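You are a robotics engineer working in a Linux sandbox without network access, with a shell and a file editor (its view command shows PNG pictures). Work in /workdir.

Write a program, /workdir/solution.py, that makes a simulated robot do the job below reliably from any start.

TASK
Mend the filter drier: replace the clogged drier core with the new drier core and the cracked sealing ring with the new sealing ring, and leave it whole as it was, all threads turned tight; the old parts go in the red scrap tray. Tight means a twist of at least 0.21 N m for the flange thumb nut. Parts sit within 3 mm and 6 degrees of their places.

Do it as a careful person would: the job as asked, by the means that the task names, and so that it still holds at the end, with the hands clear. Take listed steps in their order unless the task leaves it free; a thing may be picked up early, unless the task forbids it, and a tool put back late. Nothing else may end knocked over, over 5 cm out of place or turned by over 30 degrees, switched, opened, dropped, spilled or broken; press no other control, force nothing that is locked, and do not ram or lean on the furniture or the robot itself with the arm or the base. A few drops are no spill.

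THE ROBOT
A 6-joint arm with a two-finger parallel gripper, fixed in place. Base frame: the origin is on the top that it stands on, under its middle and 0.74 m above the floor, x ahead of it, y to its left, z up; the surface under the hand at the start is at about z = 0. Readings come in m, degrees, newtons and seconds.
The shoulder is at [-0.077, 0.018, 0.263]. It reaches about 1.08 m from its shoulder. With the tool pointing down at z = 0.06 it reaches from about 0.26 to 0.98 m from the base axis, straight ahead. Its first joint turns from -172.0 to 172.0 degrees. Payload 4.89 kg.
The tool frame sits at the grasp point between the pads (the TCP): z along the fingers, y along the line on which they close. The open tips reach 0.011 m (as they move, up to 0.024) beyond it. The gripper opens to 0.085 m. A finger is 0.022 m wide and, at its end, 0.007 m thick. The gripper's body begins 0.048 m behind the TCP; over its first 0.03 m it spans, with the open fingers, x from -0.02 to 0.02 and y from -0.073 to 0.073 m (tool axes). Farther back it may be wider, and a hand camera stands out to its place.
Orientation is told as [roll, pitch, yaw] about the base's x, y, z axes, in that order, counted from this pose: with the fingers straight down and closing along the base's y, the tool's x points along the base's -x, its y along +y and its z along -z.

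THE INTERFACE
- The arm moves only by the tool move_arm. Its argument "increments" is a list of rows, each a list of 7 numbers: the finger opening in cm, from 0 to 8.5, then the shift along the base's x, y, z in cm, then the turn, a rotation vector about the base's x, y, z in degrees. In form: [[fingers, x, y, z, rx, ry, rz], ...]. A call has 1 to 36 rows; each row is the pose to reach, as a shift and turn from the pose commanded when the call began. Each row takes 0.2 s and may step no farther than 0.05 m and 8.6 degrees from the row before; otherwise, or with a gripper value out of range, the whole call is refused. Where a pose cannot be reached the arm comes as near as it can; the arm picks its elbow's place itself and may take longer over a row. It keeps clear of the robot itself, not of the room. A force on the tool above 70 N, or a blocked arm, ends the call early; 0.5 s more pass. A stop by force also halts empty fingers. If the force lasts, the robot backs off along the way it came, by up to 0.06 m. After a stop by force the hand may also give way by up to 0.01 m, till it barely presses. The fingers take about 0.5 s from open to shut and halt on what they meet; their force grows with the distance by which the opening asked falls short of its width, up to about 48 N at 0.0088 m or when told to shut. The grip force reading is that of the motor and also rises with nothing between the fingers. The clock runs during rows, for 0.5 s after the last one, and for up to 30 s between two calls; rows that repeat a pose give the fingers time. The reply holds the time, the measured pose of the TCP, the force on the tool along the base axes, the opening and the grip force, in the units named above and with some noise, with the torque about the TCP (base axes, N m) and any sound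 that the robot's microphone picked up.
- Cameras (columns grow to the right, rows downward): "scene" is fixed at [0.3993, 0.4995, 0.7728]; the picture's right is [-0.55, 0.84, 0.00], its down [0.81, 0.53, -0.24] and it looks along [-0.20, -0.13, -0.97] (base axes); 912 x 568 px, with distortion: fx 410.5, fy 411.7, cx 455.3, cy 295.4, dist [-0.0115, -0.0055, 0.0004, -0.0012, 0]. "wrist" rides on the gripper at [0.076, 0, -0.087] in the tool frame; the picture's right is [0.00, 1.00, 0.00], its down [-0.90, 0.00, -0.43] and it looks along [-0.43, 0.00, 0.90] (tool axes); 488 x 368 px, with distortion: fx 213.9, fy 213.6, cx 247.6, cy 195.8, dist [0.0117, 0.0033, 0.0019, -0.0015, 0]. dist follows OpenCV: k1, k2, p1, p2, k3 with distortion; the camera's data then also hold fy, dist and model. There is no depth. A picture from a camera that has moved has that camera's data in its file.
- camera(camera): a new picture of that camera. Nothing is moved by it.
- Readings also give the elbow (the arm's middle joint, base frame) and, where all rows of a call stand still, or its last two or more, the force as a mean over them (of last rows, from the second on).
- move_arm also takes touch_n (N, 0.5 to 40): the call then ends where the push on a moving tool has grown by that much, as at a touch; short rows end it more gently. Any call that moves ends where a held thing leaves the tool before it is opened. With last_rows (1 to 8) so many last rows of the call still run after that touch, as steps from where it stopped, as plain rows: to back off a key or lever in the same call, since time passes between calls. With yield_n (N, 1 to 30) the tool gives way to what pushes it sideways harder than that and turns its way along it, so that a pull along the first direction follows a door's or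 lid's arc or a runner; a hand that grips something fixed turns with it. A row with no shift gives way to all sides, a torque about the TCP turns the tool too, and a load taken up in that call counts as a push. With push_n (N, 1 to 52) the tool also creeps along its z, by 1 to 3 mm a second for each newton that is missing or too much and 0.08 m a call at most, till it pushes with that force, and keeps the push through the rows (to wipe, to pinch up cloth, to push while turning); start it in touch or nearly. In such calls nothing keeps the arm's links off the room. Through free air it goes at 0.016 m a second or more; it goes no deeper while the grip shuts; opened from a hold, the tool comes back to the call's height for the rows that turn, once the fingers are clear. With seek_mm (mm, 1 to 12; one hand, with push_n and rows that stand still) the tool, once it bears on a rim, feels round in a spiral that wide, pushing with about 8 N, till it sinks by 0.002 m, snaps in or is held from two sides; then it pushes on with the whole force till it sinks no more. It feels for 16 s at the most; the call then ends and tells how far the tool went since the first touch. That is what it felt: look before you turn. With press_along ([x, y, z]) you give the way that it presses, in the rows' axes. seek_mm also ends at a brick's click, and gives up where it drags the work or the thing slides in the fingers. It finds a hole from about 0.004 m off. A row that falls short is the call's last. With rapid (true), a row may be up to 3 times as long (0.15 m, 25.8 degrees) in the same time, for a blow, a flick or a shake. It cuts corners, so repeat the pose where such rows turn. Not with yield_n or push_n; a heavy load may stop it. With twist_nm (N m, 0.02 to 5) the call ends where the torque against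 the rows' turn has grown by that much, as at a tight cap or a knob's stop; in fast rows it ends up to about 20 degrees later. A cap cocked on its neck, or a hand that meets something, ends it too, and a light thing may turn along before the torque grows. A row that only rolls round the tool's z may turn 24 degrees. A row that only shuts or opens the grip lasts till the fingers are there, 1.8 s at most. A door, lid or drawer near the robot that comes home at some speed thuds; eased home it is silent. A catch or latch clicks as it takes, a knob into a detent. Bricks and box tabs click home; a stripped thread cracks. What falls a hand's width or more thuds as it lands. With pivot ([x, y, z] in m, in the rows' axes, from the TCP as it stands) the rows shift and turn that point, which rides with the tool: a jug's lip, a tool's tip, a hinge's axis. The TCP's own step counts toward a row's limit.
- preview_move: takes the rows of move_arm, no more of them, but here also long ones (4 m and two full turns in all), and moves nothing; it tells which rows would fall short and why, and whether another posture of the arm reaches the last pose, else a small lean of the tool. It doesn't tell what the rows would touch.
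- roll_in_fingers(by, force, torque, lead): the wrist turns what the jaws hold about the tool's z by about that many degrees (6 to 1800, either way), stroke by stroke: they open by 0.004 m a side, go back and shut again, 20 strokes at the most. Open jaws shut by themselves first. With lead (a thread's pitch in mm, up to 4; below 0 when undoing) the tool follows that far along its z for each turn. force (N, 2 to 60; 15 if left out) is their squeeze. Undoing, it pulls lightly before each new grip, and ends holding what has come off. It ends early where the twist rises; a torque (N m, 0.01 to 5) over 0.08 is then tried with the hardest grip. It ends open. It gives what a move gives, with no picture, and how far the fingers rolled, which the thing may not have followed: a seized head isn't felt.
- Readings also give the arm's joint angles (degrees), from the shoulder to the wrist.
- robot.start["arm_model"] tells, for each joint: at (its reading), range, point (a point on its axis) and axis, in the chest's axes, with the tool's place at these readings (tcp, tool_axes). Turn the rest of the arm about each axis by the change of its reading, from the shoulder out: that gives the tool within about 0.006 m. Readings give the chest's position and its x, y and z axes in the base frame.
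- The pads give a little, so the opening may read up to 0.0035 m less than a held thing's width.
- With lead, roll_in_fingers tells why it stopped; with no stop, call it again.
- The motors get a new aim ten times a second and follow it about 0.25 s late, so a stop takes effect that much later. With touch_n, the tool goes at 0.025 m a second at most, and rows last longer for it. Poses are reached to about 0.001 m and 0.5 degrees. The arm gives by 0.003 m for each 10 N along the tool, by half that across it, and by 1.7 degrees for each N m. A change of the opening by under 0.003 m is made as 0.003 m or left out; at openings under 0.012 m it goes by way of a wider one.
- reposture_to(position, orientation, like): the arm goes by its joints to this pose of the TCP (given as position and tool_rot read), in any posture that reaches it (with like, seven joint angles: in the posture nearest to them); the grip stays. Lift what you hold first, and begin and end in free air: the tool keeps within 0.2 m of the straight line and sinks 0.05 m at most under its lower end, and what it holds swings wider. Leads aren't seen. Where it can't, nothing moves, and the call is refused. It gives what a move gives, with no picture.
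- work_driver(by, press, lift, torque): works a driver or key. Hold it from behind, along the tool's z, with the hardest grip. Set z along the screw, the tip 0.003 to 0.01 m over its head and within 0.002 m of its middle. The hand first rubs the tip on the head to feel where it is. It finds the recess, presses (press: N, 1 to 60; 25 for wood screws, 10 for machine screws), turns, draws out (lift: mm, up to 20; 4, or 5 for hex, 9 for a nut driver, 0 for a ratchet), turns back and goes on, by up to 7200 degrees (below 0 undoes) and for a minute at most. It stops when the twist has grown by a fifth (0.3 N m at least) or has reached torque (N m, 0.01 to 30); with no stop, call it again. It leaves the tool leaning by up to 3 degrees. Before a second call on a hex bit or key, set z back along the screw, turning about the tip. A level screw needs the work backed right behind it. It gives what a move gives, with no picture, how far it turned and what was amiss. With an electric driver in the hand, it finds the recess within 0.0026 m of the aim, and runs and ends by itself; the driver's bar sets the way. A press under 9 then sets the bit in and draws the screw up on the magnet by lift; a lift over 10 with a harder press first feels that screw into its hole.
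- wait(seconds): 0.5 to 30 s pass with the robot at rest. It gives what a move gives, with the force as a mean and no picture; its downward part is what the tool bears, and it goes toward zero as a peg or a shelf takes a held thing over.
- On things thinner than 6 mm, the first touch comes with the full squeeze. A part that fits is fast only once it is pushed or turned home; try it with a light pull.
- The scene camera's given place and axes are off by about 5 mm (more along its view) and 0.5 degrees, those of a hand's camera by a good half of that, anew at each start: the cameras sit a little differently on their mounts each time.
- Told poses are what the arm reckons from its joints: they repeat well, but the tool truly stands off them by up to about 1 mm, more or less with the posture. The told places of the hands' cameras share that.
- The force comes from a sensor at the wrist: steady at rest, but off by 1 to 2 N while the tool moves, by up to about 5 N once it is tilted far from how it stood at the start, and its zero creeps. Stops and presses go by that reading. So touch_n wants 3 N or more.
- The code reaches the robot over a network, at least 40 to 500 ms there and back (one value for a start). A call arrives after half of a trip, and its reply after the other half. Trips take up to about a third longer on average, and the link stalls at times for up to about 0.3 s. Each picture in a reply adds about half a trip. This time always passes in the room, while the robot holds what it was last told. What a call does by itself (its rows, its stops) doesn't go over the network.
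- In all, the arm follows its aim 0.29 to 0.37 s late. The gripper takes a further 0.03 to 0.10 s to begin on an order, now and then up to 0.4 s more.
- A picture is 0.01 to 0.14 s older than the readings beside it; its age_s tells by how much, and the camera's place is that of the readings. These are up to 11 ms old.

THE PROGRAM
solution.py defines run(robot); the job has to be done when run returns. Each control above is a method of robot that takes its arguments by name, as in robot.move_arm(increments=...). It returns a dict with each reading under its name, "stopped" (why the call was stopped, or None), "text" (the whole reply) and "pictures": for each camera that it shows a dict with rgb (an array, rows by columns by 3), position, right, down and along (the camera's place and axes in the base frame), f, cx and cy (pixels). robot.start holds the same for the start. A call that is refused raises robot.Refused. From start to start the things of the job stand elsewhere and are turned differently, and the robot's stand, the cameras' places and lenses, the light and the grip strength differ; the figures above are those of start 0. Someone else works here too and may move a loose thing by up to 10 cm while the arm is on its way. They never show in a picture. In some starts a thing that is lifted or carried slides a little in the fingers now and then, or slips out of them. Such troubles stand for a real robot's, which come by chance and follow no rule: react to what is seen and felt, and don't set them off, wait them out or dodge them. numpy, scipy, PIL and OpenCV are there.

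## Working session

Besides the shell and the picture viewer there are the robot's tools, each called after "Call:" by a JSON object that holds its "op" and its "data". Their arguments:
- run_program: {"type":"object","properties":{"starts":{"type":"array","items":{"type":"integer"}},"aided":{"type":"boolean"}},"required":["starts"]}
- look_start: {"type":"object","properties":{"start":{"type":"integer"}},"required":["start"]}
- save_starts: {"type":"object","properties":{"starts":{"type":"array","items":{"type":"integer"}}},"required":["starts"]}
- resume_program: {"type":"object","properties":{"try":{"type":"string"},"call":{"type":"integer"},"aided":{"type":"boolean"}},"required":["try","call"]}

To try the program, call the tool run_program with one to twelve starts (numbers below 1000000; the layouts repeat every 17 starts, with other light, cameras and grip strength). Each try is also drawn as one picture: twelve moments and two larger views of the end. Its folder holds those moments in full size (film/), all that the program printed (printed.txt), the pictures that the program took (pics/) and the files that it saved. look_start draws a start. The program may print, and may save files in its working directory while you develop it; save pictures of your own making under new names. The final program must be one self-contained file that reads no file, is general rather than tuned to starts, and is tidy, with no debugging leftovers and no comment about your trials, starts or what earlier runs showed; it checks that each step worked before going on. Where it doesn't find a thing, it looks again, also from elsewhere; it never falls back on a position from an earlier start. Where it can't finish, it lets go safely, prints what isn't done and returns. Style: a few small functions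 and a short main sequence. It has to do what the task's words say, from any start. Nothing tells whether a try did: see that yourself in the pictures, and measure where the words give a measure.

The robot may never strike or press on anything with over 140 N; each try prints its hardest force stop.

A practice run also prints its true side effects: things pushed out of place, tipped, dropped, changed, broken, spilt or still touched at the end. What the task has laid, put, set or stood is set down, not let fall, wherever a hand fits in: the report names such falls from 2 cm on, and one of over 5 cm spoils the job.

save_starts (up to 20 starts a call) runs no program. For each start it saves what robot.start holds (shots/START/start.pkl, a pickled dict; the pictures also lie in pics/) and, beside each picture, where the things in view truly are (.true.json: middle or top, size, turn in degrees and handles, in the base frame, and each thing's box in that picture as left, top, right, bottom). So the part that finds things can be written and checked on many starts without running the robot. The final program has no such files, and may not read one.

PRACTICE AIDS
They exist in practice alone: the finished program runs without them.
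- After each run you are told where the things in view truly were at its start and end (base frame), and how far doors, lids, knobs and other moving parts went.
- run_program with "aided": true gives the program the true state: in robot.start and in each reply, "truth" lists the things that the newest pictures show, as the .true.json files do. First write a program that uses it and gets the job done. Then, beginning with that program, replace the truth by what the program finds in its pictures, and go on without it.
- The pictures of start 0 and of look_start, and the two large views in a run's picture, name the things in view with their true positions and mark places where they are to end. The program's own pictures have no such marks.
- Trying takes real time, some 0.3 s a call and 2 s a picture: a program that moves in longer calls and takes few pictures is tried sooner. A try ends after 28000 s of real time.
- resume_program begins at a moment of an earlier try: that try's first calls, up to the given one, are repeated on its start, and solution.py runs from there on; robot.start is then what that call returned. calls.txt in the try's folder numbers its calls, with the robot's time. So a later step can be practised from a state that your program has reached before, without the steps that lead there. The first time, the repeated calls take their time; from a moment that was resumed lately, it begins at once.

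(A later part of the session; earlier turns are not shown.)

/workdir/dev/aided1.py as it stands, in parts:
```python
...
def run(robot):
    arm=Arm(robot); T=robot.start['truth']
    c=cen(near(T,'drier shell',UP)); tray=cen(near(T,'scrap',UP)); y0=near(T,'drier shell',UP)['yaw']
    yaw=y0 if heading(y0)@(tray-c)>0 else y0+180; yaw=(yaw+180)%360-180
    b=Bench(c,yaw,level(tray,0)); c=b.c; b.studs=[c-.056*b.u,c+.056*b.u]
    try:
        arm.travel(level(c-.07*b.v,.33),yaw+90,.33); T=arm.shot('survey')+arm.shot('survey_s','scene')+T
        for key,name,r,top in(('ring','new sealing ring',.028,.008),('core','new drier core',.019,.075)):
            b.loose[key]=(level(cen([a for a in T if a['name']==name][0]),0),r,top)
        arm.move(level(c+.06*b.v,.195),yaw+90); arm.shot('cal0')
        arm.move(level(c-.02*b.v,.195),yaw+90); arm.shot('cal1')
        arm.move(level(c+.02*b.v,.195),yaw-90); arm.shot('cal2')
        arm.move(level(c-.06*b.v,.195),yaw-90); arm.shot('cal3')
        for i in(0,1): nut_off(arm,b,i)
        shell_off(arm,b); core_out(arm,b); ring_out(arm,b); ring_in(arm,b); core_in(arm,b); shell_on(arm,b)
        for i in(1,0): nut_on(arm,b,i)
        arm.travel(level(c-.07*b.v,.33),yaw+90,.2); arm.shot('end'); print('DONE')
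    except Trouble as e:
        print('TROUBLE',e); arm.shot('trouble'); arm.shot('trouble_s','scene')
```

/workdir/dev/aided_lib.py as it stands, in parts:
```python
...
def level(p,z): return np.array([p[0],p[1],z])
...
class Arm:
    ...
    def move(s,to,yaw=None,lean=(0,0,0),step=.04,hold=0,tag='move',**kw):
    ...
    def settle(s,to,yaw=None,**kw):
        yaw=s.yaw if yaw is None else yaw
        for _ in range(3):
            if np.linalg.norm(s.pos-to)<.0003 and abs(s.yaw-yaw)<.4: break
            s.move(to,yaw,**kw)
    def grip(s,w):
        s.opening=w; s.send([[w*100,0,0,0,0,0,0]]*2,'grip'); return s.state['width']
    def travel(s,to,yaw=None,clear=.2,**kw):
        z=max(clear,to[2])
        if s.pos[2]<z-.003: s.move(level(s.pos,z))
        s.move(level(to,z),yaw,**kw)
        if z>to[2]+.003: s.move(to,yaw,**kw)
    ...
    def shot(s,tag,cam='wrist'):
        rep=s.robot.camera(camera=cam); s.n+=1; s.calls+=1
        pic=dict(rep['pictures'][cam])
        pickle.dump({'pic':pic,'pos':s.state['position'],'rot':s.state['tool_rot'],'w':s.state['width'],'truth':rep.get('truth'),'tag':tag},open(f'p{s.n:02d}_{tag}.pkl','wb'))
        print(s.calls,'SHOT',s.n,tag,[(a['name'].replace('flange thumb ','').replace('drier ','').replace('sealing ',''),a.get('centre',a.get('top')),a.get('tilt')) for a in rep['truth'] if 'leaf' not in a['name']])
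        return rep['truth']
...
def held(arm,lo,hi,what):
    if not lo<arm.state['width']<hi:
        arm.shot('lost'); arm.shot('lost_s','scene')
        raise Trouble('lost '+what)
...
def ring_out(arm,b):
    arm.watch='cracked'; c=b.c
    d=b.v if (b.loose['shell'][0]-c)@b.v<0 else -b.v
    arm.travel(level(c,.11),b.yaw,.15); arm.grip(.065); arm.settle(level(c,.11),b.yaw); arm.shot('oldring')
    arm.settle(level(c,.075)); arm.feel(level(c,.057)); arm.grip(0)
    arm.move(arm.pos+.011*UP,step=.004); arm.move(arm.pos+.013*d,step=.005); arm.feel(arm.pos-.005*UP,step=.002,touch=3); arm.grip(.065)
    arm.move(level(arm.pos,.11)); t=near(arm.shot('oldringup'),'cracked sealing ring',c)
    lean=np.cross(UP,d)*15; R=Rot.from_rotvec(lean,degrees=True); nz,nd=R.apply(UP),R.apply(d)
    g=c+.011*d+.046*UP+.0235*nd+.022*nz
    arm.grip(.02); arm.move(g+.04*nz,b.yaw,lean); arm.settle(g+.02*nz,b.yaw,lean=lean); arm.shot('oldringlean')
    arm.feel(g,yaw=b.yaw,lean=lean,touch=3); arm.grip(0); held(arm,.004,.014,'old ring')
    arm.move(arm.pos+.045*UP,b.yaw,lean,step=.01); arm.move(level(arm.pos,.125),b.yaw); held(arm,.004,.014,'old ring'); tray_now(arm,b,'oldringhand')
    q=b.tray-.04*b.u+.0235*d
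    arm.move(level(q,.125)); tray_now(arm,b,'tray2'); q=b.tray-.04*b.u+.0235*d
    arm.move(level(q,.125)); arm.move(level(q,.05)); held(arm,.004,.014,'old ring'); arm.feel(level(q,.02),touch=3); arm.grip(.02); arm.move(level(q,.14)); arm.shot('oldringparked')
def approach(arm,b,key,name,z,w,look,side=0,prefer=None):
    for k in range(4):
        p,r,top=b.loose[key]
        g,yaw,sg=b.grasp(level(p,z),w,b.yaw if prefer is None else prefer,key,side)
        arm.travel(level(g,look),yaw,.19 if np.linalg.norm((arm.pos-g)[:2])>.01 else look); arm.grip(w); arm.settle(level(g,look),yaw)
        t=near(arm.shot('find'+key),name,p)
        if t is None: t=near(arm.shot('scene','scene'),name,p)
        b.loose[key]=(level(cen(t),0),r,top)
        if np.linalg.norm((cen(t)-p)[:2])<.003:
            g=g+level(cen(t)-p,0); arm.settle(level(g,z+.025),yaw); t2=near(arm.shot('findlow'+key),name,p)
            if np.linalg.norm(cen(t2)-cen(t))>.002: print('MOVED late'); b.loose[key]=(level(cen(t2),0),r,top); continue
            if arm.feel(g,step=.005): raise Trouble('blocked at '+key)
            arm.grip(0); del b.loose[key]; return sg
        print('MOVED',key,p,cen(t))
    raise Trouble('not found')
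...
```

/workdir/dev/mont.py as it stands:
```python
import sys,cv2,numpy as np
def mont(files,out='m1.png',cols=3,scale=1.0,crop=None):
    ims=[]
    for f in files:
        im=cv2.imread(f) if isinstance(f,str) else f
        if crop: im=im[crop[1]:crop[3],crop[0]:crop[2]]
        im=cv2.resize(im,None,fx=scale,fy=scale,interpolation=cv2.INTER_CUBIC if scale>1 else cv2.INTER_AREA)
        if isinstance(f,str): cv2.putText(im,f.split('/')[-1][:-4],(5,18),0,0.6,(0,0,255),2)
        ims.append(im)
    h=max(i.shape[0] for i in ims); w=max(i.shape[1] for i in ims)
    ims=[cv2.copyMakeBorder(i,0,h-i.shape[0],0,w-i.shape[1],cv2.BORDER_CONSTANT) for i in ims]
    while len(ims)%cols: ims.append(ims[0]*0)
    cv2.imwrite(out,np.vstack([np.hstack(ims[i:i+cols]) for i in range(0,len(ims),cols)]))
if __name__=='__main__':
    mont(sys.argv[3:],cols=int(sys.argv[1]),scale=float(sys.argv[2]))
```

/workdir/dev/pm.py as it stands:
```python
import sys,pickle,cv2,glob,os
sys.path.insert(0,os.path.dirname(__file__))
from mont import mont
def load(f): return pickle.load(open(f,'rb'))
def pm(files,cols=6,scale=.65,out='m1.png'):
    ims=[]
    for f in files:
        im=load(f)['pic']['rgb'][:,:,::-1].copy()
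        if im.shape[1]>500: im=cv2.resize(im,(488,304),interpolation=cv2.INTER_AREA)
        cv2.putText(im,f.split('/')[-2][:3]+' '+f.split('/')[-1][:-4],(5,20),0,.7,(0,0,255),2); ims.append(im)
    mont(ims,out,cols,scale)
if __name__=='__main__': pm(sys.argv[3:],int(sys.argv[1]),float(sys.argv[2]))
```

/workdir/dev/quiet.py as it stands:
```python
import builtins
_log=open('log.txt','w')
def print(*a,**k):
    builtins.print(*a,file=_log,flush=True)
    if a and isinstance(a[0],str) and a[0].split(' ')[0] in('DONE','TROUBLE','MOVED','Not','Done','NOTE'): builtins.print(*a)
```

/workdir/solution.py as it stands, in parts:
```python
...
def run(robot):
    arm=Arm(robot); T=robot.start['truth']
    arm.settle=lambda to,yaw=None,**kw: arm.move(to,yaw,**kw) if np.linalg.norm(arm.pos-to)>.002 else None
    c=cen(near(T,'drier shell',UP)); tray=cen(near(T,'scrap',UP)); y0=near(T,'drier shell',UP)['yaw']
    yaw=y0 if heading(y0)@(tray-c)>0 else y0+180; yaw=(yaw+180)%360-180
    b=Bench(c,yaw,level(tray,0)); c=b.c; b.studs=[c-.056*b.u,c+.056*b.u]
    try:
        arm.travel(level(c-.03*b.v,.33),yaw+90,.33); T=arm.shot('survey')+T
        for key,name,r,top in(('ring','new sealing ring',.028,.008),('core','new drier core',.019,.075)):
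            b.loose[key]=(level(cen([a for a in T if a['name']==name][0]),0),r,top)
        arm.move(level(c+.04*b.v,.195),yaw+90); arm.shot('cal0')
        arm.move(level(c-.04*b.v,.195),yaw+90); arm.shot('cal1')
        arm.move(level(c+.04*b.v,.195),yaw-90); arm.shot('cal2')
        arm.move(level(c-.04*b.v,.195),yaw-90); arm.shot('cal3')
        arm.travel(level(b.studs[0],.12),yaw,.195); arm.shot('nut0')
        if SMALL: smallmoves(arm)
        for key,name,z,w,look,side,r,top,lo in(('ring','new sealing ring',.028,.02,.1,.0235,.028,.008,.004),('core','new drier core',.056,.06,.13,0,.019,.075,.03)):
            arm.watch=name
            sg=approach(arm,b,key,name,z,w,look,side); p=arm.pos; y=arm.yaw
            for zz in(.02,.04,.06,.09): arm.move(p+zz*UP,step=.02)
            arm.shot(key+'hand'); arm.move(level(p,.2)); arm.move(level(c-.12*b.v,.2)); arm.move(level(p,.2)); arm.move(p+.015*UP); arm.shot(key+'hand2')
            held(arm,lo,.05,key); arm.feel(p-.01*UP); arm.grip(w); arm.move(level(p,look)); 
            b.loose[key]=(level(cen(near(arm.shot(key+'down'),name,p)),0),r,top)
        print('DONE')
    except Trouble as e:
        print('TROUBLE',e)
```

```bash
cd /workdir && for s in 11 12; do echo == $s; tail -n 26 runs/014_start$s/log.txt | sed -e "s/('shell.*//; s/stopped in row \([0-9]*\): the \([a-z]*\).*/STOP \1 \2/; s/, /,/g" | cut -c1-170; done; python3 dev/pm.py 4 1 $(ls runs/014_start11/p*.pkl | tail -3) $(ls runs/014_start12/p*.pkl | tail -5)
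```

```text
== 11
19 SHOT 7 findring [('new core',[0.449,0.035,0.038],0),('new ring',[0.517,-0.395,0.004],0),
20 move t 27.4 [0.5337,-0.3777,0.053] -44.2 F [0.0,1.1,-0.4] Tz 0.01 w 0.0195 0.1 [([-17.0,-17.0,-49.0],0)] 
21 SHOT 8 findlowring [('new core',[0.449,0.035,0.038],0),('new ring',[0.517,-0.395,0.004],0),
22 feel t 29.8 [0.5333,-0.3781,0.0283] -44.2 F [-0.2,0.6,-0.7] Tz 0.0 w 0.0195 0.0 [([-16.0,-17.0,-24.0],0)] 
23 grip t 31.2 [0.5333,-0.378,0.0284] -44.2 F [-0.05,0.9,-0.33] Tz 0.0 w 0.0096 45.1 [([-16.0,-17.0,-24.0],0)] 
24 move t 32.2 [0.5335,-0.3781,0.0485] -44.2 F [-0.1,0.6,-1.0] Tz -0.02 w 0.0096 45.1 [([-16.0,-17.0,-24.0],1)] 
25 move t 33.3 [0.5331,-0.3778,0.068] -44.2 F [-0.5,1.1,-1.2] Tz -0.03 w 0.0096 45.3 [([-16.0,-17.0,-24.0],0)] 
26 move t 34.5 [0.5332,-0.3778,0.0883] -44.2 F [0.3,0.7,-1.0] Tz -0.03 w 0.0096 44.7 [([-16.0,-17.0,-24.0],0)] 
27 move t 35.8 [0.5333,-0.3783,0.1186] -44.2 F [-0.5,0.7,-1.5] Tz -0.01 w 0.0096 44.4 [([-16.0,-17.0,-24.0],0)] 
28 SHOT 9 ringhand [('new core',[0.449,0.035,0.038],0),('new ring',[0.517,-0.395,0.094],0),
29 move t 37.5 [0.5332,-0.3779,0.2001] -44.2 F [0.0,0.9,-1.1] Tz -0.01 w 0.0096 44.9 [([-16.0,-17.0,-24.0],0)] 
30 move t 38.8 [0.5299,-0.3043,0.1997] -44.2 F [0.0,0.5,0.2] Tz 0.0 w 0.0096 45.0 [([-17.0,-17.0,-25.0],0)] 
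31 move t 40.9 [0.534,-0.3776,0.1998] -44.2 F [-0.4,1.3,-0.9] Tz 0.0 w 0.0096 44.5 [([-17.0,-16.0,-24.0],0)] 
32 move t 43.4 [0.5333,-0.3776,0.0438] -44.2 F [0.4,0.1,-1.1] Tz 0.01 w 0.0096 44.2 [([-16.0,-17.0,-24.0],0)] 
33 SHOT 10 ringhand2 [('new core',[0.449,0.035,0.038],0),('new ring',[0.517,-0.395,0.02],0),
34 feel t 46.1 [0.533,-0.3791,0.0282] -44.2 F [0.2,0.7,0.5] Tz 0.01 w 0.0096 45.1 [([-16.0,-17.0,-24.0],0)] ["STOP 8 force
35 grip t 47.6 [0.5327,-0.3784,0.0284] -44.2 F [0.0,0.83,0.1] Tz 0.0 w 0.0203 0.1 [([-21.0,-21.0,-24.0],0)] 
36 move t 48.8 [0.5332,-0.3775,0.1002] -44.2 F [-0.1,0.8,-1.1] Tz -0.01 w 0.0203 0.1 [([-20.0,-21.0,-24.0],0)] 
37 SHOT 11 ringdown [('new core',[0.449,0.035,0.038],0),('new ring',[0.513,-0.399,0.076],0),
GRASP core (array([0.449,0.035,0.056]),np.float64(-45.07742662459041),1) 0.12306682475333845
38 move t 50.6 [0.5335,-0.3784,0.1896] -44.2 F [0.0,1.2,-2.0] Tz -0.03 w 0.0203 0.1  
39 move t 53.6 [0.4489,0.0353,0.1896] -44.7 F [0.6,0.3,-0.8] Tz -0.01 w 0.0203 0.1  
40 move t 55.0 [0.4492,0.035,0.1302] -45.3 F [0.0,1.2,-0.4] Tz 0.01 w 0.0203 0.0  
41 grip t 56.4 [0.4491,0.0351,0.1301] -45.3 F [-0.03,1.05,-0.4] Tz 0.0 w 0.0605 0.0  
42 SHOT 12 findcore []
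43 SHOT 13 scene []
== 12
38 SHOT 11 ringdown [('new core',[0.012,0.477,0.038],0),('new ring',[0.291,0.523,0.004],0),
GRASP core (array([0.012,0.477,0.056]),np.float64(129.56411004988058),1) 0.02859633635706644
39 move t 51.2 [0.3143,0.5258,0.1902] 93.7 F [1.6,-1.1,-0.5] Tz -0.01 w 0.0203 0.0  
40 move t 53.6 [0.0121,0.4765,0.1899] 129.7 F [1.7,-0.9,-0.4] Tz -0.01 w 0.0203 0.1  
41 move t 54.9 [0.0115,0.4773,0.1298] 129.7 F [1.1,-1.2,0.9] Tz 0.0 w 0.0203 0.1 [([1.0,-0.0,-92.0],0)] 
42 grip t 56.3 [0.0115,0.4773,0.1303] 129.7 F [1.11,-1.21,0.88] Tz -0.01 w 0.0604 0.0 [([1.0,-0.0,-92.0],0)] 
43 SHOT 12 findcore [('new core',[0.012,0.477,0.038],0),('new ring',[0.291,0.523,0.004],0),
44 move t 57.9 [0.0128,0.4767,0.0815] 129.7 F [1.8,-2.0,0.2] Tz 0.01 w 0.0604 0.2 [([-1.0,0.0,-44.0],0)] 
45 SHOT 13 findlowcore [('new core',[0.012,0.477,0.038],0),('new ring',[0.291,0.523,0.004],0),
46 feel t 60.1 [0.0114,0.4776,0.0557] 129.7 F [1.5,-1.4,0.0] Tz 0.02 w 0.0604 0.0 [([1.0,-1.0,-18.0],0)] 
47 grip t 62.2 [0.0115,0.4775,0.056] 129.7 F [1.63,-0.69,0.35] Tz 0.01 w 0.0401 44.1 [([1.0,-1.0,-18.0],0)] 
48 move t 63.2 [0.0111,0.4775,0.0757] 129.7 F [1.7,-1.3,-1.2] Tz -0.02 w 0.0401 44.8 [([1.0,-1.0,-19.0],0)] 
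49 move t 64.5 [0.0124,0.4776,0.0955] 129.7 F [1.8,-1.9,-1.8] Tz -0.02 w 0.0401 43.8 [([1.0,-1.0,-19.0],0)] 
50 move t 65.7 [0.0112,0.4773,0.1165] 129.7 F [1.5,-1.1,-1.8] Tz -0.01 w 0.0401 44.2 [([1.0,-0.0,-19.0],0)] 
51 move t 66.9 [0.0112,0.4774,0.1453] 129.7 F [1.1,-1.1,-2.3] Tz -0.01 w 0.0401 44.3 [([1.0,-0.0,-18.0],0)] 
52 SHOT 14 corehand [('new core',[0.012,0.477,0.128],0),('new ring',[0.291,0.523,0.004],0),
53 move t 68.4 [0.0118,0.4774,0.2002] 129.7 F [0.8,-1.8,-1.3] Tz -0.01 w 0.0401 43.9 [([0.0,-0.0,-18.0],0)] 
54 move t 70.8 [0.2899,0.5402,0.2] 129.7 F [0.9,-1.5,-1.1] Tz -0.02 w 0.0401 43.9 [([1.0,-0.0,-18.0],1)] 
55 move t 73.2 [0.0114,0.4777,0.1999] 129.4 F [1.3,-1.9,-1.1] Tz -0.01 w 0.0395 44.2 [([1.0,-1.0,-17.0],18)] 
56 move t 74.8 [0.0117,0.4772,0.0713] 129.4 F [0.9,-1.3,-1.4] Tz 0.01 w 0.0395 43.7 [([1.0,-1.0,-17.0],18)] 
57 SHOT 15 corehand2 [('new core',[0.013,0.476,0.054],18),('new ring',[0.291,0.523,0.004],0),
58 feel t 77.2 [0.0117,0.4781,0.059] 129.4 F [1.8,-1.2,0.7] Tz 0.0 w 0.0395 43.8 [([1.0,-1.0,-17.0],18)] ["STOP 7 force
59 grip t 78.6 [0.0116,0.4781,0.059] 129.4 F [1.81,-1.15,0.16] Tz 0.0 w 0.06 0.0 [([9.0,-9.0,-21.0],0)] 
60 move t 79.9 [0.0122,0.4767,0.13] 129.4 F [0.6,-0.2,-0.9] Tz -0.02 w 0.06 0.1 [([9.0,-8.0,-92.0],0)] 
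61 SHOT 16 coredown [('new core',[0.021,0.469,0.038],0),('new ring',[0.291,0.523,0.004],0),
DONE
```

View /workdir/m1.png

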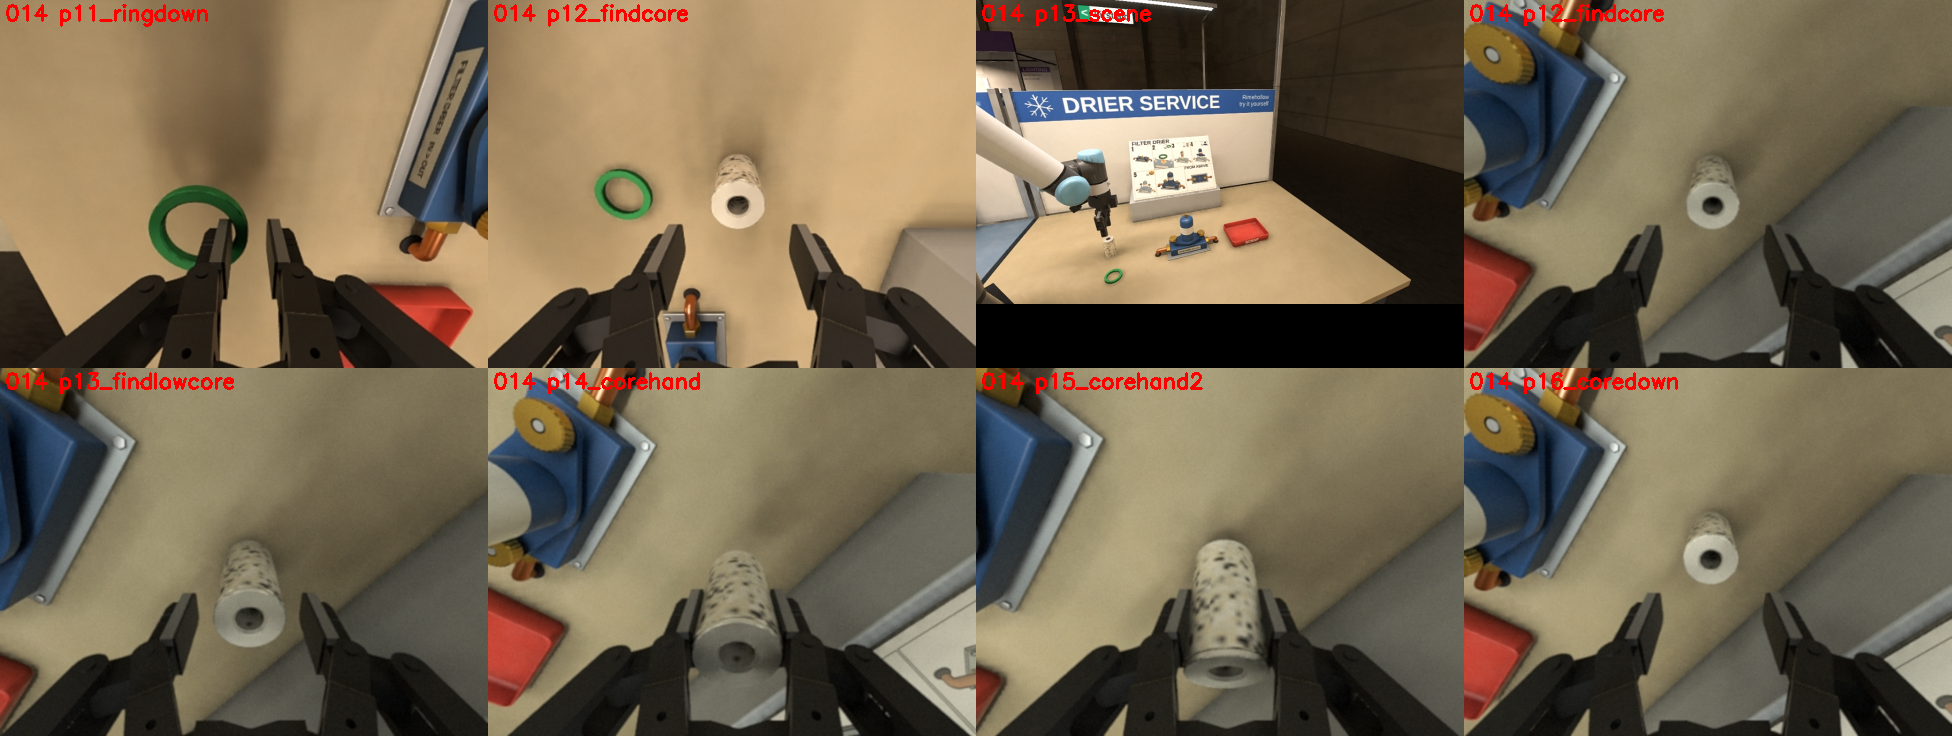

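```bash
cd /workdir && python3 - <<'E'
s=open('dev/aided1.py').read()
s=s.replace("""        for _ in range(3):
            if np.linalg.norm(s.pos-to)<.0003 and abs(s.yaw-yaw)<.4: break
            s.move(to,yaw,**kw)""","""        for _ in range(2):
            if np.linalg.norm((s.pos-to)*[1,1,.5])<.0009 and abs(s.yaw-yaw)<1: break
            s.move(to,yaw,**kw)""")
s=s.replace("arm.grip(0); held(arm,.004,.014,'old ring')","arm.grip(.006); held(arm,.0075,.014,'old ring')")
s=s.replace("arm.grip(0); del b.loose[key]","arm.grip(.006 if side else 0); del b.loose[key]")
s=s.replace("held(arm,.004,.014","held(arm,.0075,.014")
s=s.replace("""        arm.travel(level(c-.07*b.v,.33),yaw+90,.33); T=arm.shot('survey')+arm.shot('survey_s','scene')+T""","""        arm.travel(level(c-.03*b.v,.33),yaw+90,.33); T=arm.shot('survey')+T""")
s=s.replace("""arm.move(level(c+.06*b.v,.195),yaw+90)""","""arm.move(level(c+.04*b.v,.195),yaw+90)""").replace("c-.02*b.v,.195","c-.04*b.v,.195").replace("c+.02*b.v,.195","c+.04*b.v,.195").replace("c-.06*b.v,.195","c-.04*b.v,.195")
s=s.replace("""    except Trouble as e:
        print('TROUBLE',e);""","""    except Exception as e:
        print('TROUBLE',repr(e));""")
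open('dev/aided1.py','w').write(s)
E
sed '/^def run(robot)/,$d' dev/aided1.py > dev/aided_lib.py; cat dev/aided1.py dev/quiet.py > solution.py
```

```text
(no output)
```

Call:
{"op": "run_program", "data": {"starts": [12,11,20,21,22,23,25,26,27,30,31,32], "aided": true}}

```text
start 12: the program ran to its end; ended at 430 s after 146 calls; force stops 0; side effects: fd seal old is still touched; picture: runs/015_start12/film.png
truly, at the start (base frame, m): new drier core middle [0.012, 0.477, 0.038], turned -160.0 degrees; new sealing ring middle [0.291, 0.524, 0.004], turned 2.0 degrees; drier shell middle [0.17, 0.54, 0.103], turned 90.0 degrees; flange thumb nut middle [0.17, 0.484, 0.058], turned 90.0 degrees; flange thumb nut middle [0.17, 0.596, 0.058], turned 90.0 degrees; scrap top [0.17, 0.8, 0.004], turned 90.0 degrees
truly, at the end (base frame, m): new drier core middle [0.012, 0.477, 0.038], turned -160.0 degrees; new sealing ring middle [0.291, 0.524, 0.004], turned 2.0 degrees; drier shell middle [0.31, 0.36, 0.059], turned 90.0 degrees; flange thumb nut middle [0.09, 0.42, 0.008], turned -3.0 degrees; flange thumb nut middle [0.09, 0.66, 0.008], turned -64.0 degrees; clogged drier core middle [0.17, 0.839, 0.042], turned 90.0 degrees; cracked sealing ring middle [0.17, 0.54, 0.04], turned 91.0 degrees; scrap top [0.17, 0.8, 0.004], turned 90.0 degrees; red scrap tray middle [0.17, 0.8, 0.015], turned 90.0 degrees; drier leaflet middle [-0.194, 0.54, 0.243], turned 90.0 degrees
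TROUBLE Trouble('lost old ring')

start 11: the program ran to its end; ended at 323 s after 138 calls; force stops 0; side effects: none; picture: runs/015_start11/film.png
truly, at the start (base frame, m): new drier core middle [0.449, 0.035, 0.038], turned -163.0 degrees; new sealing ring middle [0.517, -0.395, 0.004], turned 1.0 degrees; drier shell middle [0.615, -0.219, 0.103], turned -45.0 degrees; flange thumb nut middle [0.576, -0.179, 0.058], turned -45.0 degrees; flange thumb nut middle [0.655, -0.259, 0.058], turned -45.0 degrees; cracked sealing ring middle [0.615, -0.219, 0.04], turned -45.0 degrees; scrap top [0.799, -0.403, 0.004], turned -45.0 degrees; drier leaflet middle [0.872, 0.038, 0.243], turned -45.0 degrees
truly, at the end (base frame, m): new drier core middle [0.449, 0.035, 0.038], turned -163.0 degrees; new sealing ring middle [0.517, -0.395, 0.004], turned 1.0 degrees; drier shell middle [0.615, -0.219, 0.103], turned -45.0 degrees; flange thumb nut middle [0.587, -0.077, 0.008], turned 106.0 degrees; flange thumb nut middle [0.655, -0.259, 0.062], turned -174.0 degrees; cracked sealing ring middle [0.615, -0.219, 0.04], turned -45.0 degrees; scrap top [0.799, -0.403, 0.004], turned -45.0 degrees; red scrap tray middle [0.799, -0.403, 0.015], turned -45.0 degrees; drier leaflet middle [0.872, 0.038, 0.243], turned -45.0 degrees
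TROUBLE Trouble('nut stuck')

start 20: the program ran to its end; ended at 342 s after 149 calls; force stops 0; side effects: none; picture: runs/015_start20/film.png
truly, at the start (base frame, m): new drier core middle [0.524, 0.031, 0.038], turned 130.0 degrees; new sealing ring middle [0.391, -0.194, 0.004], turned -51.0 degrees; drier shell middle [0.615, -0.219, 0.103], turned -45.0 degrees; flange thumb nut middle [0.576, -0.179, 0.058], turned -45.0 degrees; flange thumb nut middle [0.655, -0.259, 0.058], turned -45.0 degrees; scrap top [0.799, -0.403, 0.004], turned -45.0 degrees
truly, at the end (base frame, m): new drier core middle [0.524, 0.031, 0.038], turned 130.0 degrees; new sealing ring middle [0.391, -0.194, 0.004], turned -51.0 degrees; drier shell middle [0.615, -0.219, 0.103], turned -45.0 degrees; flange thumb nut middle [0.587, -0.078, 0.008], turned 130.0 degrees; flange thumb nut middle [0.655, -0.259, 0.061], turned 140.0 degrees; scrap top [0.799, -0.403, 0.004], turned -45.0 degrees; red scrap tray middle [0.799, -0.403, 0.015], turned -45.0 degrees; drier leaflet middle [0.872, 0.038, 0.243], turned -45.0 degrees
TROUBLE Trouble('nut stuck')

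start 21: the program ran to its end; ended at 307 s after 133 calls; force stops 0; side effects: none; picture: runs/015_start21/film.png
truly, at the start (base frame, m): new drier core middle [0.558, -0.041, 0.038], turned 5.0 degrees; new sealing ring middle [0.541, -0.275, 0.004], turned 27.0 degrees; drier shell middle [0.615, -0.219, 0.103], turned -45.0 degrees; flange thumb nut middle [0.576, -0.179, 0.058], turned -45.0 degrees; flange thumb nut middle [0.655, -0.259, 0.058], turned -45.0 degrees; cracked sealing ring middle [0.615, -0.219, 0.04], turned -45.0 degrees; scrap top [0.799, -0.403, 0.004], turned -45.0 degrees; drier leaflet middle [0.872, 0.038, 0.243], turned -45.0 degrees
truly, at the end (base frame, m): new drier core middle [0.558, -0.041, 0.038], turned 5.0 degrees; new sealing ring middle [0.541, -0.275, 0.004], turned 27.0 degrees; drier shell middle [0.615, -0.219, 0.103], turned -45.0 degrees; flange thumb nut middle [0.473, -0.191, 0.008], turned 169.0 degrees; flange thumb nut middle [0.655, -0.259, 0.061], turned 139.0 degrees; cracked sealing ring middle [0.615, -0.219, 0.04], turned -45.0 degrees; scrap top [0.799, -0.403, 0.004], turned -45.0 degrees; red scrap tray middle [0.799, -0.403, 0.015], turned -45.0 degrees; drier leaflet middle [0.872, 0.038, 0.243], turned -45.0 degrees
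TROUBLE Trouble('nut stuck')

start 22: the program ran to its end; ended at 354 s after 86 calls; force stops 0; side effects: fd nut1 is still touched; picture: runs/015_start22/film.png
truly, at the start (base frame, m): new drier core middle [0.245, 0.713, 0.038], turned 121.0 degrees; new sealing ring middle [0.357, 0.615, 0.004], turned 154.0 degrees; drier shell middle [0.17, 0.59, 0.103], turned 90.0 degrees; flange thumb nut middle [0.17, 0.534, 0.058], turned 90.0 degrees; flange thumb nut middle [0.17, 0.646, 0.058], turned 90.0 degrees; scrap top [0.17, 0.85, 0.004], turned 90.0 degrees; drier leaflet middle [-0.194, 0.59, 0.243], turned 90.0 degrees
truly, at the end (base frame, m): new drier core middle [0.245, 0.713, 0.038], turned 121.0 degrees; new sealing ring middle [0.357, 0.615, 0.004], turned 154.0 degrees; drier shell middle [0.17, 0.59, 0.103], turned 90.0 degrees; flange thumb nut middle [0.09, 0.47, 0.008], turned -120.0 degrees; flange thumb nut middle [0.091, 0.71, 0.015], turned -64.0 degrees; scrap top [0.17, 0.85, 0.004], turned 90.0 degrees; red scrap tray middle [0.17, 0.85, 0.015], turned 90.0 degrees; drier leaflet middle [-0.194, 0.59, 0.243], turned 90.0 degrees
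TROUBLE Trouble('lost nut')

start 23: the program ran to its end; ended at 344 s after 142 calls; force stops 0; side effects: none; picture: runs/015_start23/film.png
truly, at the start (base frame, m): new drier core middle [0.167, -0.403, 0.038], turned 62.0 degrees; new sealing ring middle [0.359, -0.432, 0.004], turned -55.0 degrees; drier shell middle [0.28, -0.59, 0.103], turned -90.0 degrees; flange thumb nut middle [0.28, -0.534, 0.058], turned -90.0 degrees; flange thumb nut middle [0.28, -0.646, 0.058], turned -90.0 degrees; cracked sealing ring middle [0.28, -0.59, 0.04], turned -90.0 degrees; scrap top [0.28, -0.85, 0.004], turned -90.0 degrees
truly, at the end (base frame, m): new drier core middle [0.167, -0.403, 0.038], turned 62.0 degrees; new sealing ring middle [0.359, -0.432, 0.004], turned -55.0 degrees; drier shell middle [0.28, -0.59, 0.103], turned -90.0 degrees; flange thumb nut middle [0.18, -0.49, 0.008], turned 97.0 degrees; flange thumb nut middle [0.28, -0.646, 0.061], turned 94.0 degrees; scrap top [0.28, -0.85, 0.004], turned -90.0 degrees; red scrap tray middle [0.28, -0.85, 0.015], turned -90.0 degrees; drier leaflet middle [0.643, -0.59, 0.243], turned -90.0 degrees
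TROUBLE Trouble('nut stuck')

start 25: the program ran to its end; ended at 462 s after 146 calls; force stops 0; side effects: fd seal old is still touched; picture: runs/015_start25/film.png
truly, at the start (base frame, m): new drier core middle [0.299, 0.362, 0.038], turned 174.0 degrees; new sealing ring middle [0.071, 0.396, 0.004], turned -91.0 degrees; drier shell middle [0.22, 0.54, 0.103], turned 90.0 degrees; flange thumb nut middle [0.22, 0.484, 0.058], turned 90.0 degrees; flange thumb nut middle [0.22, 0.596, 0.058], turned 90.0 degrees; scrap top [0.22, 0.8, 0.004], turned 90.0 degrees; drier leaflet middle [-0.14, 0.542, 0.243], turned 92.0 degrees
truly, at the end (base frame, m): new drier core middle [0.299, 0.362, 0.038], turned 174.0 degrees; new sealing ring middle [0.071, 0.396, 0.004], turned -91.0 degrees; drier shell middle [0.401, 0.54, 0.059], turned 90.0 degrees; flange thumb nut middle [0.161, 0.401, 0.008], turned -121.0 degrees; flange thumb nut middle [0.141, 0.661, 0.008], turned -69.0 degrees; clogged drier core middle [0.221, 0.841, 0.042], turned 90.0 degrees; cracked sealing ring middle [0.22, 0.54, 0.04], turned 91.0 degrees; scrap top [0.22, 0.8, 0.004], turned 90.0 degrees; red scrap tray middle [0.22, 0.8, 0.015], turned 90.0 degrees; drier leaflet middle [-0.14, 0.542, 0.243], turned 92.0 degrees
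TROUBLE Trouble('lost old ring')

start 26: the program ran to its end; ended at 301 s after 136 calls; force stops 0; side effects: none; picture: runs/015_start26/film.png
truly, at the start (base frame, m): new drier core middle [0.3, -0.419, 0.038], turned 22.0 degrees; new sealing ring middle [0.306, -0.302, 0.004], turned -102.0 degrees; drier shell middle [0.28, -0.59, 0.103], turned -90.0 degrees; flange thumb nut middle [0.28, -0.534, 0.058], turned -90.0 degrees; flange thumb nut middle [0.28, -0.646, 0.058], turned -90.0 degrees; scrap top [0.28, -0.85, 0.004], turned -90.0 degrees; drier leaflet middle [0.644, -0.59, 0.243], turned -90.0 degrees
truly, at the end (base frame, m): new drier core middle [0.3, -0.419, 0.038], turned 22.0 degrees; new sealing ring middle [0.306, -0.302, 0.004], turned -102.0 degrees; drier shell middle [0.28, -0.59, 0.103], turned -90.0 degrees; flange thumb nut middle [0.28, -0.646, 0.061], turned 94.0 degrees; scrap top [0.28, -0.85, 0.004], turned -90.0 degrees; red scrap tray middle [0.28, -0.85, 0.015], turned -90.0 degrees; drier leaflet middle [0.644, -0.59, 0.243], turned -90.0 degrees
TROUBLE Trouble('nut stuck')

start 27: the program ran to its end; ended at 348 s after 134 calls; force stops 0; side effects: none; picture: runs/015_start27/film.png
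truly, at the start (base frame, m): new drier core middle [0.46, -0.487, 0.038], turned 164.0 degrees; new sealing ring middle [0.414, -0.334, 0.004], turned -111.0 degrees; drier shell middle [0.28, -0.59, 0.103], turned -90.0 degrees; flange thumb nut middle [0.28, -0.534, 0.058], turned -90.0 degrees; flange thumb nut middle [0.28, -0.646, 0.058], turned -90.0 degrees; scrap top [0.28, -0.85, 0.004], turned -90.0 degrees
truly, at the end (base frame, m): new drier core middle [0.46, -0.487, 0.038], turned 164.0 degrees; new sealing ring middle [0.414, -0.334, 0.004], turned -111.0 degrees; drier shell middle [0.28, -0.59, 0.103], turned -90.0 degrees; flange thumb nut middle [0.361, -0.47, 0.008], turned 39.0 degrees; flange thumb nut middle [0.28, -0.646, 0.061], turned 94.0 degrees; scrap top [0.28, -0.85, 0.004], turned -90.0 degrees; red scrap tray middle [0.28, -0.85, 0.015], turned -90.0 degrees; drier leaflet middle [0.644, -0.59, 0.243], turned -90.0 degrees
TROUBLE Trouble('nut stuck')

start 30: the program ran to its end; ended at 304 s after 135 calls; force stops 0; side effects: none; picture: runs/015_start30/film.png
truly, at the start (base frame, m): new drier core middle [0.271, -0.395, 0.038], turned -151.0 degrees; new sealing ring middle [0.111, -0.59, 0.004], turned 174.0 degrees; drier shell middle [0.28, -0.59, 0.103], turned -90.0 degrees; flange thumb nut middle [0.28, -0.534, 0.058], turned -90.0 degrees; flange thumb nut middle [0.28, -0.646, 0.058], turned -90.0 degrees; scrap top [0.28, -0.85, 0.004], turned -90.0 degrees
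truly, at the end (base frame, m): new drier core middle [0.271, -0.395, 0.038], turned -151.0 degrees; new sealing ring middle [0.111, -0.59, 0.004], turned 174.0 degrees; drier shell middle [0.28, -0.59, 0.103], turned -90.0 degrees; flange thumb nut middle [0.361, -0.47, 0.008], turned 30.0 degrees; flange thumb nut middle [0.28, -0.646, 0.061], turned 48.0 degrees; scrap top [0.28, -0.85, 0.004], turned -90.0 degrees; red scrap tray middle [0.28, -0.85, 0.015], turned -90.0 degrees; drier leaflet middle [0.644, -0.59, 0.243], turned -90.0 degrees
TROUBLE Trouble('nut stuck')

start 31: the program ran to its end; ended at 423 s after 143 calls; force stops 0; side effects: fd seal old is still touched; picture: runs/015_start31/film.png
truly, at the start (base frame, m): new drier core middle [0.266, 0.396, 0.038], turned 37.0 degrees; new sealing ring middle [0.169, 0.33, 0.004], turned -84.0 degrees; drier shell middle [0.17, 0.49, 0.103], turned 90.0 degrees; flange thumb nut middle [0.17, 0.434, 0.058], turned 90.0 degrees; flange thumb nut middle [0.17, 0.546, 0.058], turned 90.0 degrees; scrap top [0.17, 0.75, 0.004], turned 90.0 degrees; drier leaflet middle [-0.181, 0.488, 0.243], turned 90.0 degrees
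truly, at the end (base frame, m): new drier core middle [0.266, 0.396, 0.038], turned 37.0 degrees; new sealing ring middle [0.169, 0.33, 0.004], turned -84.0 degrees; drier shell middle [0.35, 0.53, 0.059], turned 90.0 degrees; flange thumb nut middle [0.09, 0.37, 0.008], turned -116.0 degrees; flange thumb nut middle [0.09, 0.611, 0.008], turned -65.0 degrees; clogged drier core middle [0.171, 0.79, 0.042], turned 90.0 degrees; cracked sealing ring middle [0.16, 0.491, 0.051], turned 89.0 degrees; scrap top [0.17, 0.75, 0.004], turned 90.0 degrees; red scrap tray middle [0.17, 0.75, 0.015], turned 90.0 degrees; drier leaflet middle [-0.181, 0.488, 0.243], turned 90.0 degrees
TROUBLE Trouble('lost old ring')

start 32: the program ran to its end; ended at 855 s after 307 calls; force stops 0; side effects: none; picture: runs/015_start32/film.png
truly, at the start (base frame, m): new drier core middle [0.354, 0.277, 0.038], turned 43.0 degrees; new sealing ring middle [0.269, 0.319, 0.004], turned 20.0 degrees; drier shell middle [0.502, 0.332, 0.103], turned 45.0 degrees; flange thumb nut middle [0.462, 0.293, 0.058], turned 45.0 degrees; flange thumb nut middle [0.542, 0.372, 0.058], turned 45.0 degrees; scrap top [0.686, 0.516, 0.004], turned 45.0 degrees; drier leaflet middle [0.245, 0.59, 0.243], turned 45.0 degrees
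truly, at the end (base frame, m): drier shell middle [0.503, 0.333, 0.103], turned 45.0 degrees; flange thumb nut middle [0.462, 0.293, 0.058], turned -122.0 degrees; flange thumb nut middle [0.542, 0.372, 0.058], turned -102.0 degrees; clogged drier core middle [0.714, 0.545, 0.042], turned 45.0 degrees; cracked sealing ring middle [0.657, 0.489, 0.008], turned 42.0 degrees; scrap top [0.686, 0.517, 0.004], turned 45.0 degrees; red scrap tray middle [0.686, 0.517, 0.015], turned 45.0 degrees; drier leaflet middle [0.245, 0.59, 0.243], turned 45.0 degrees
DONE
```

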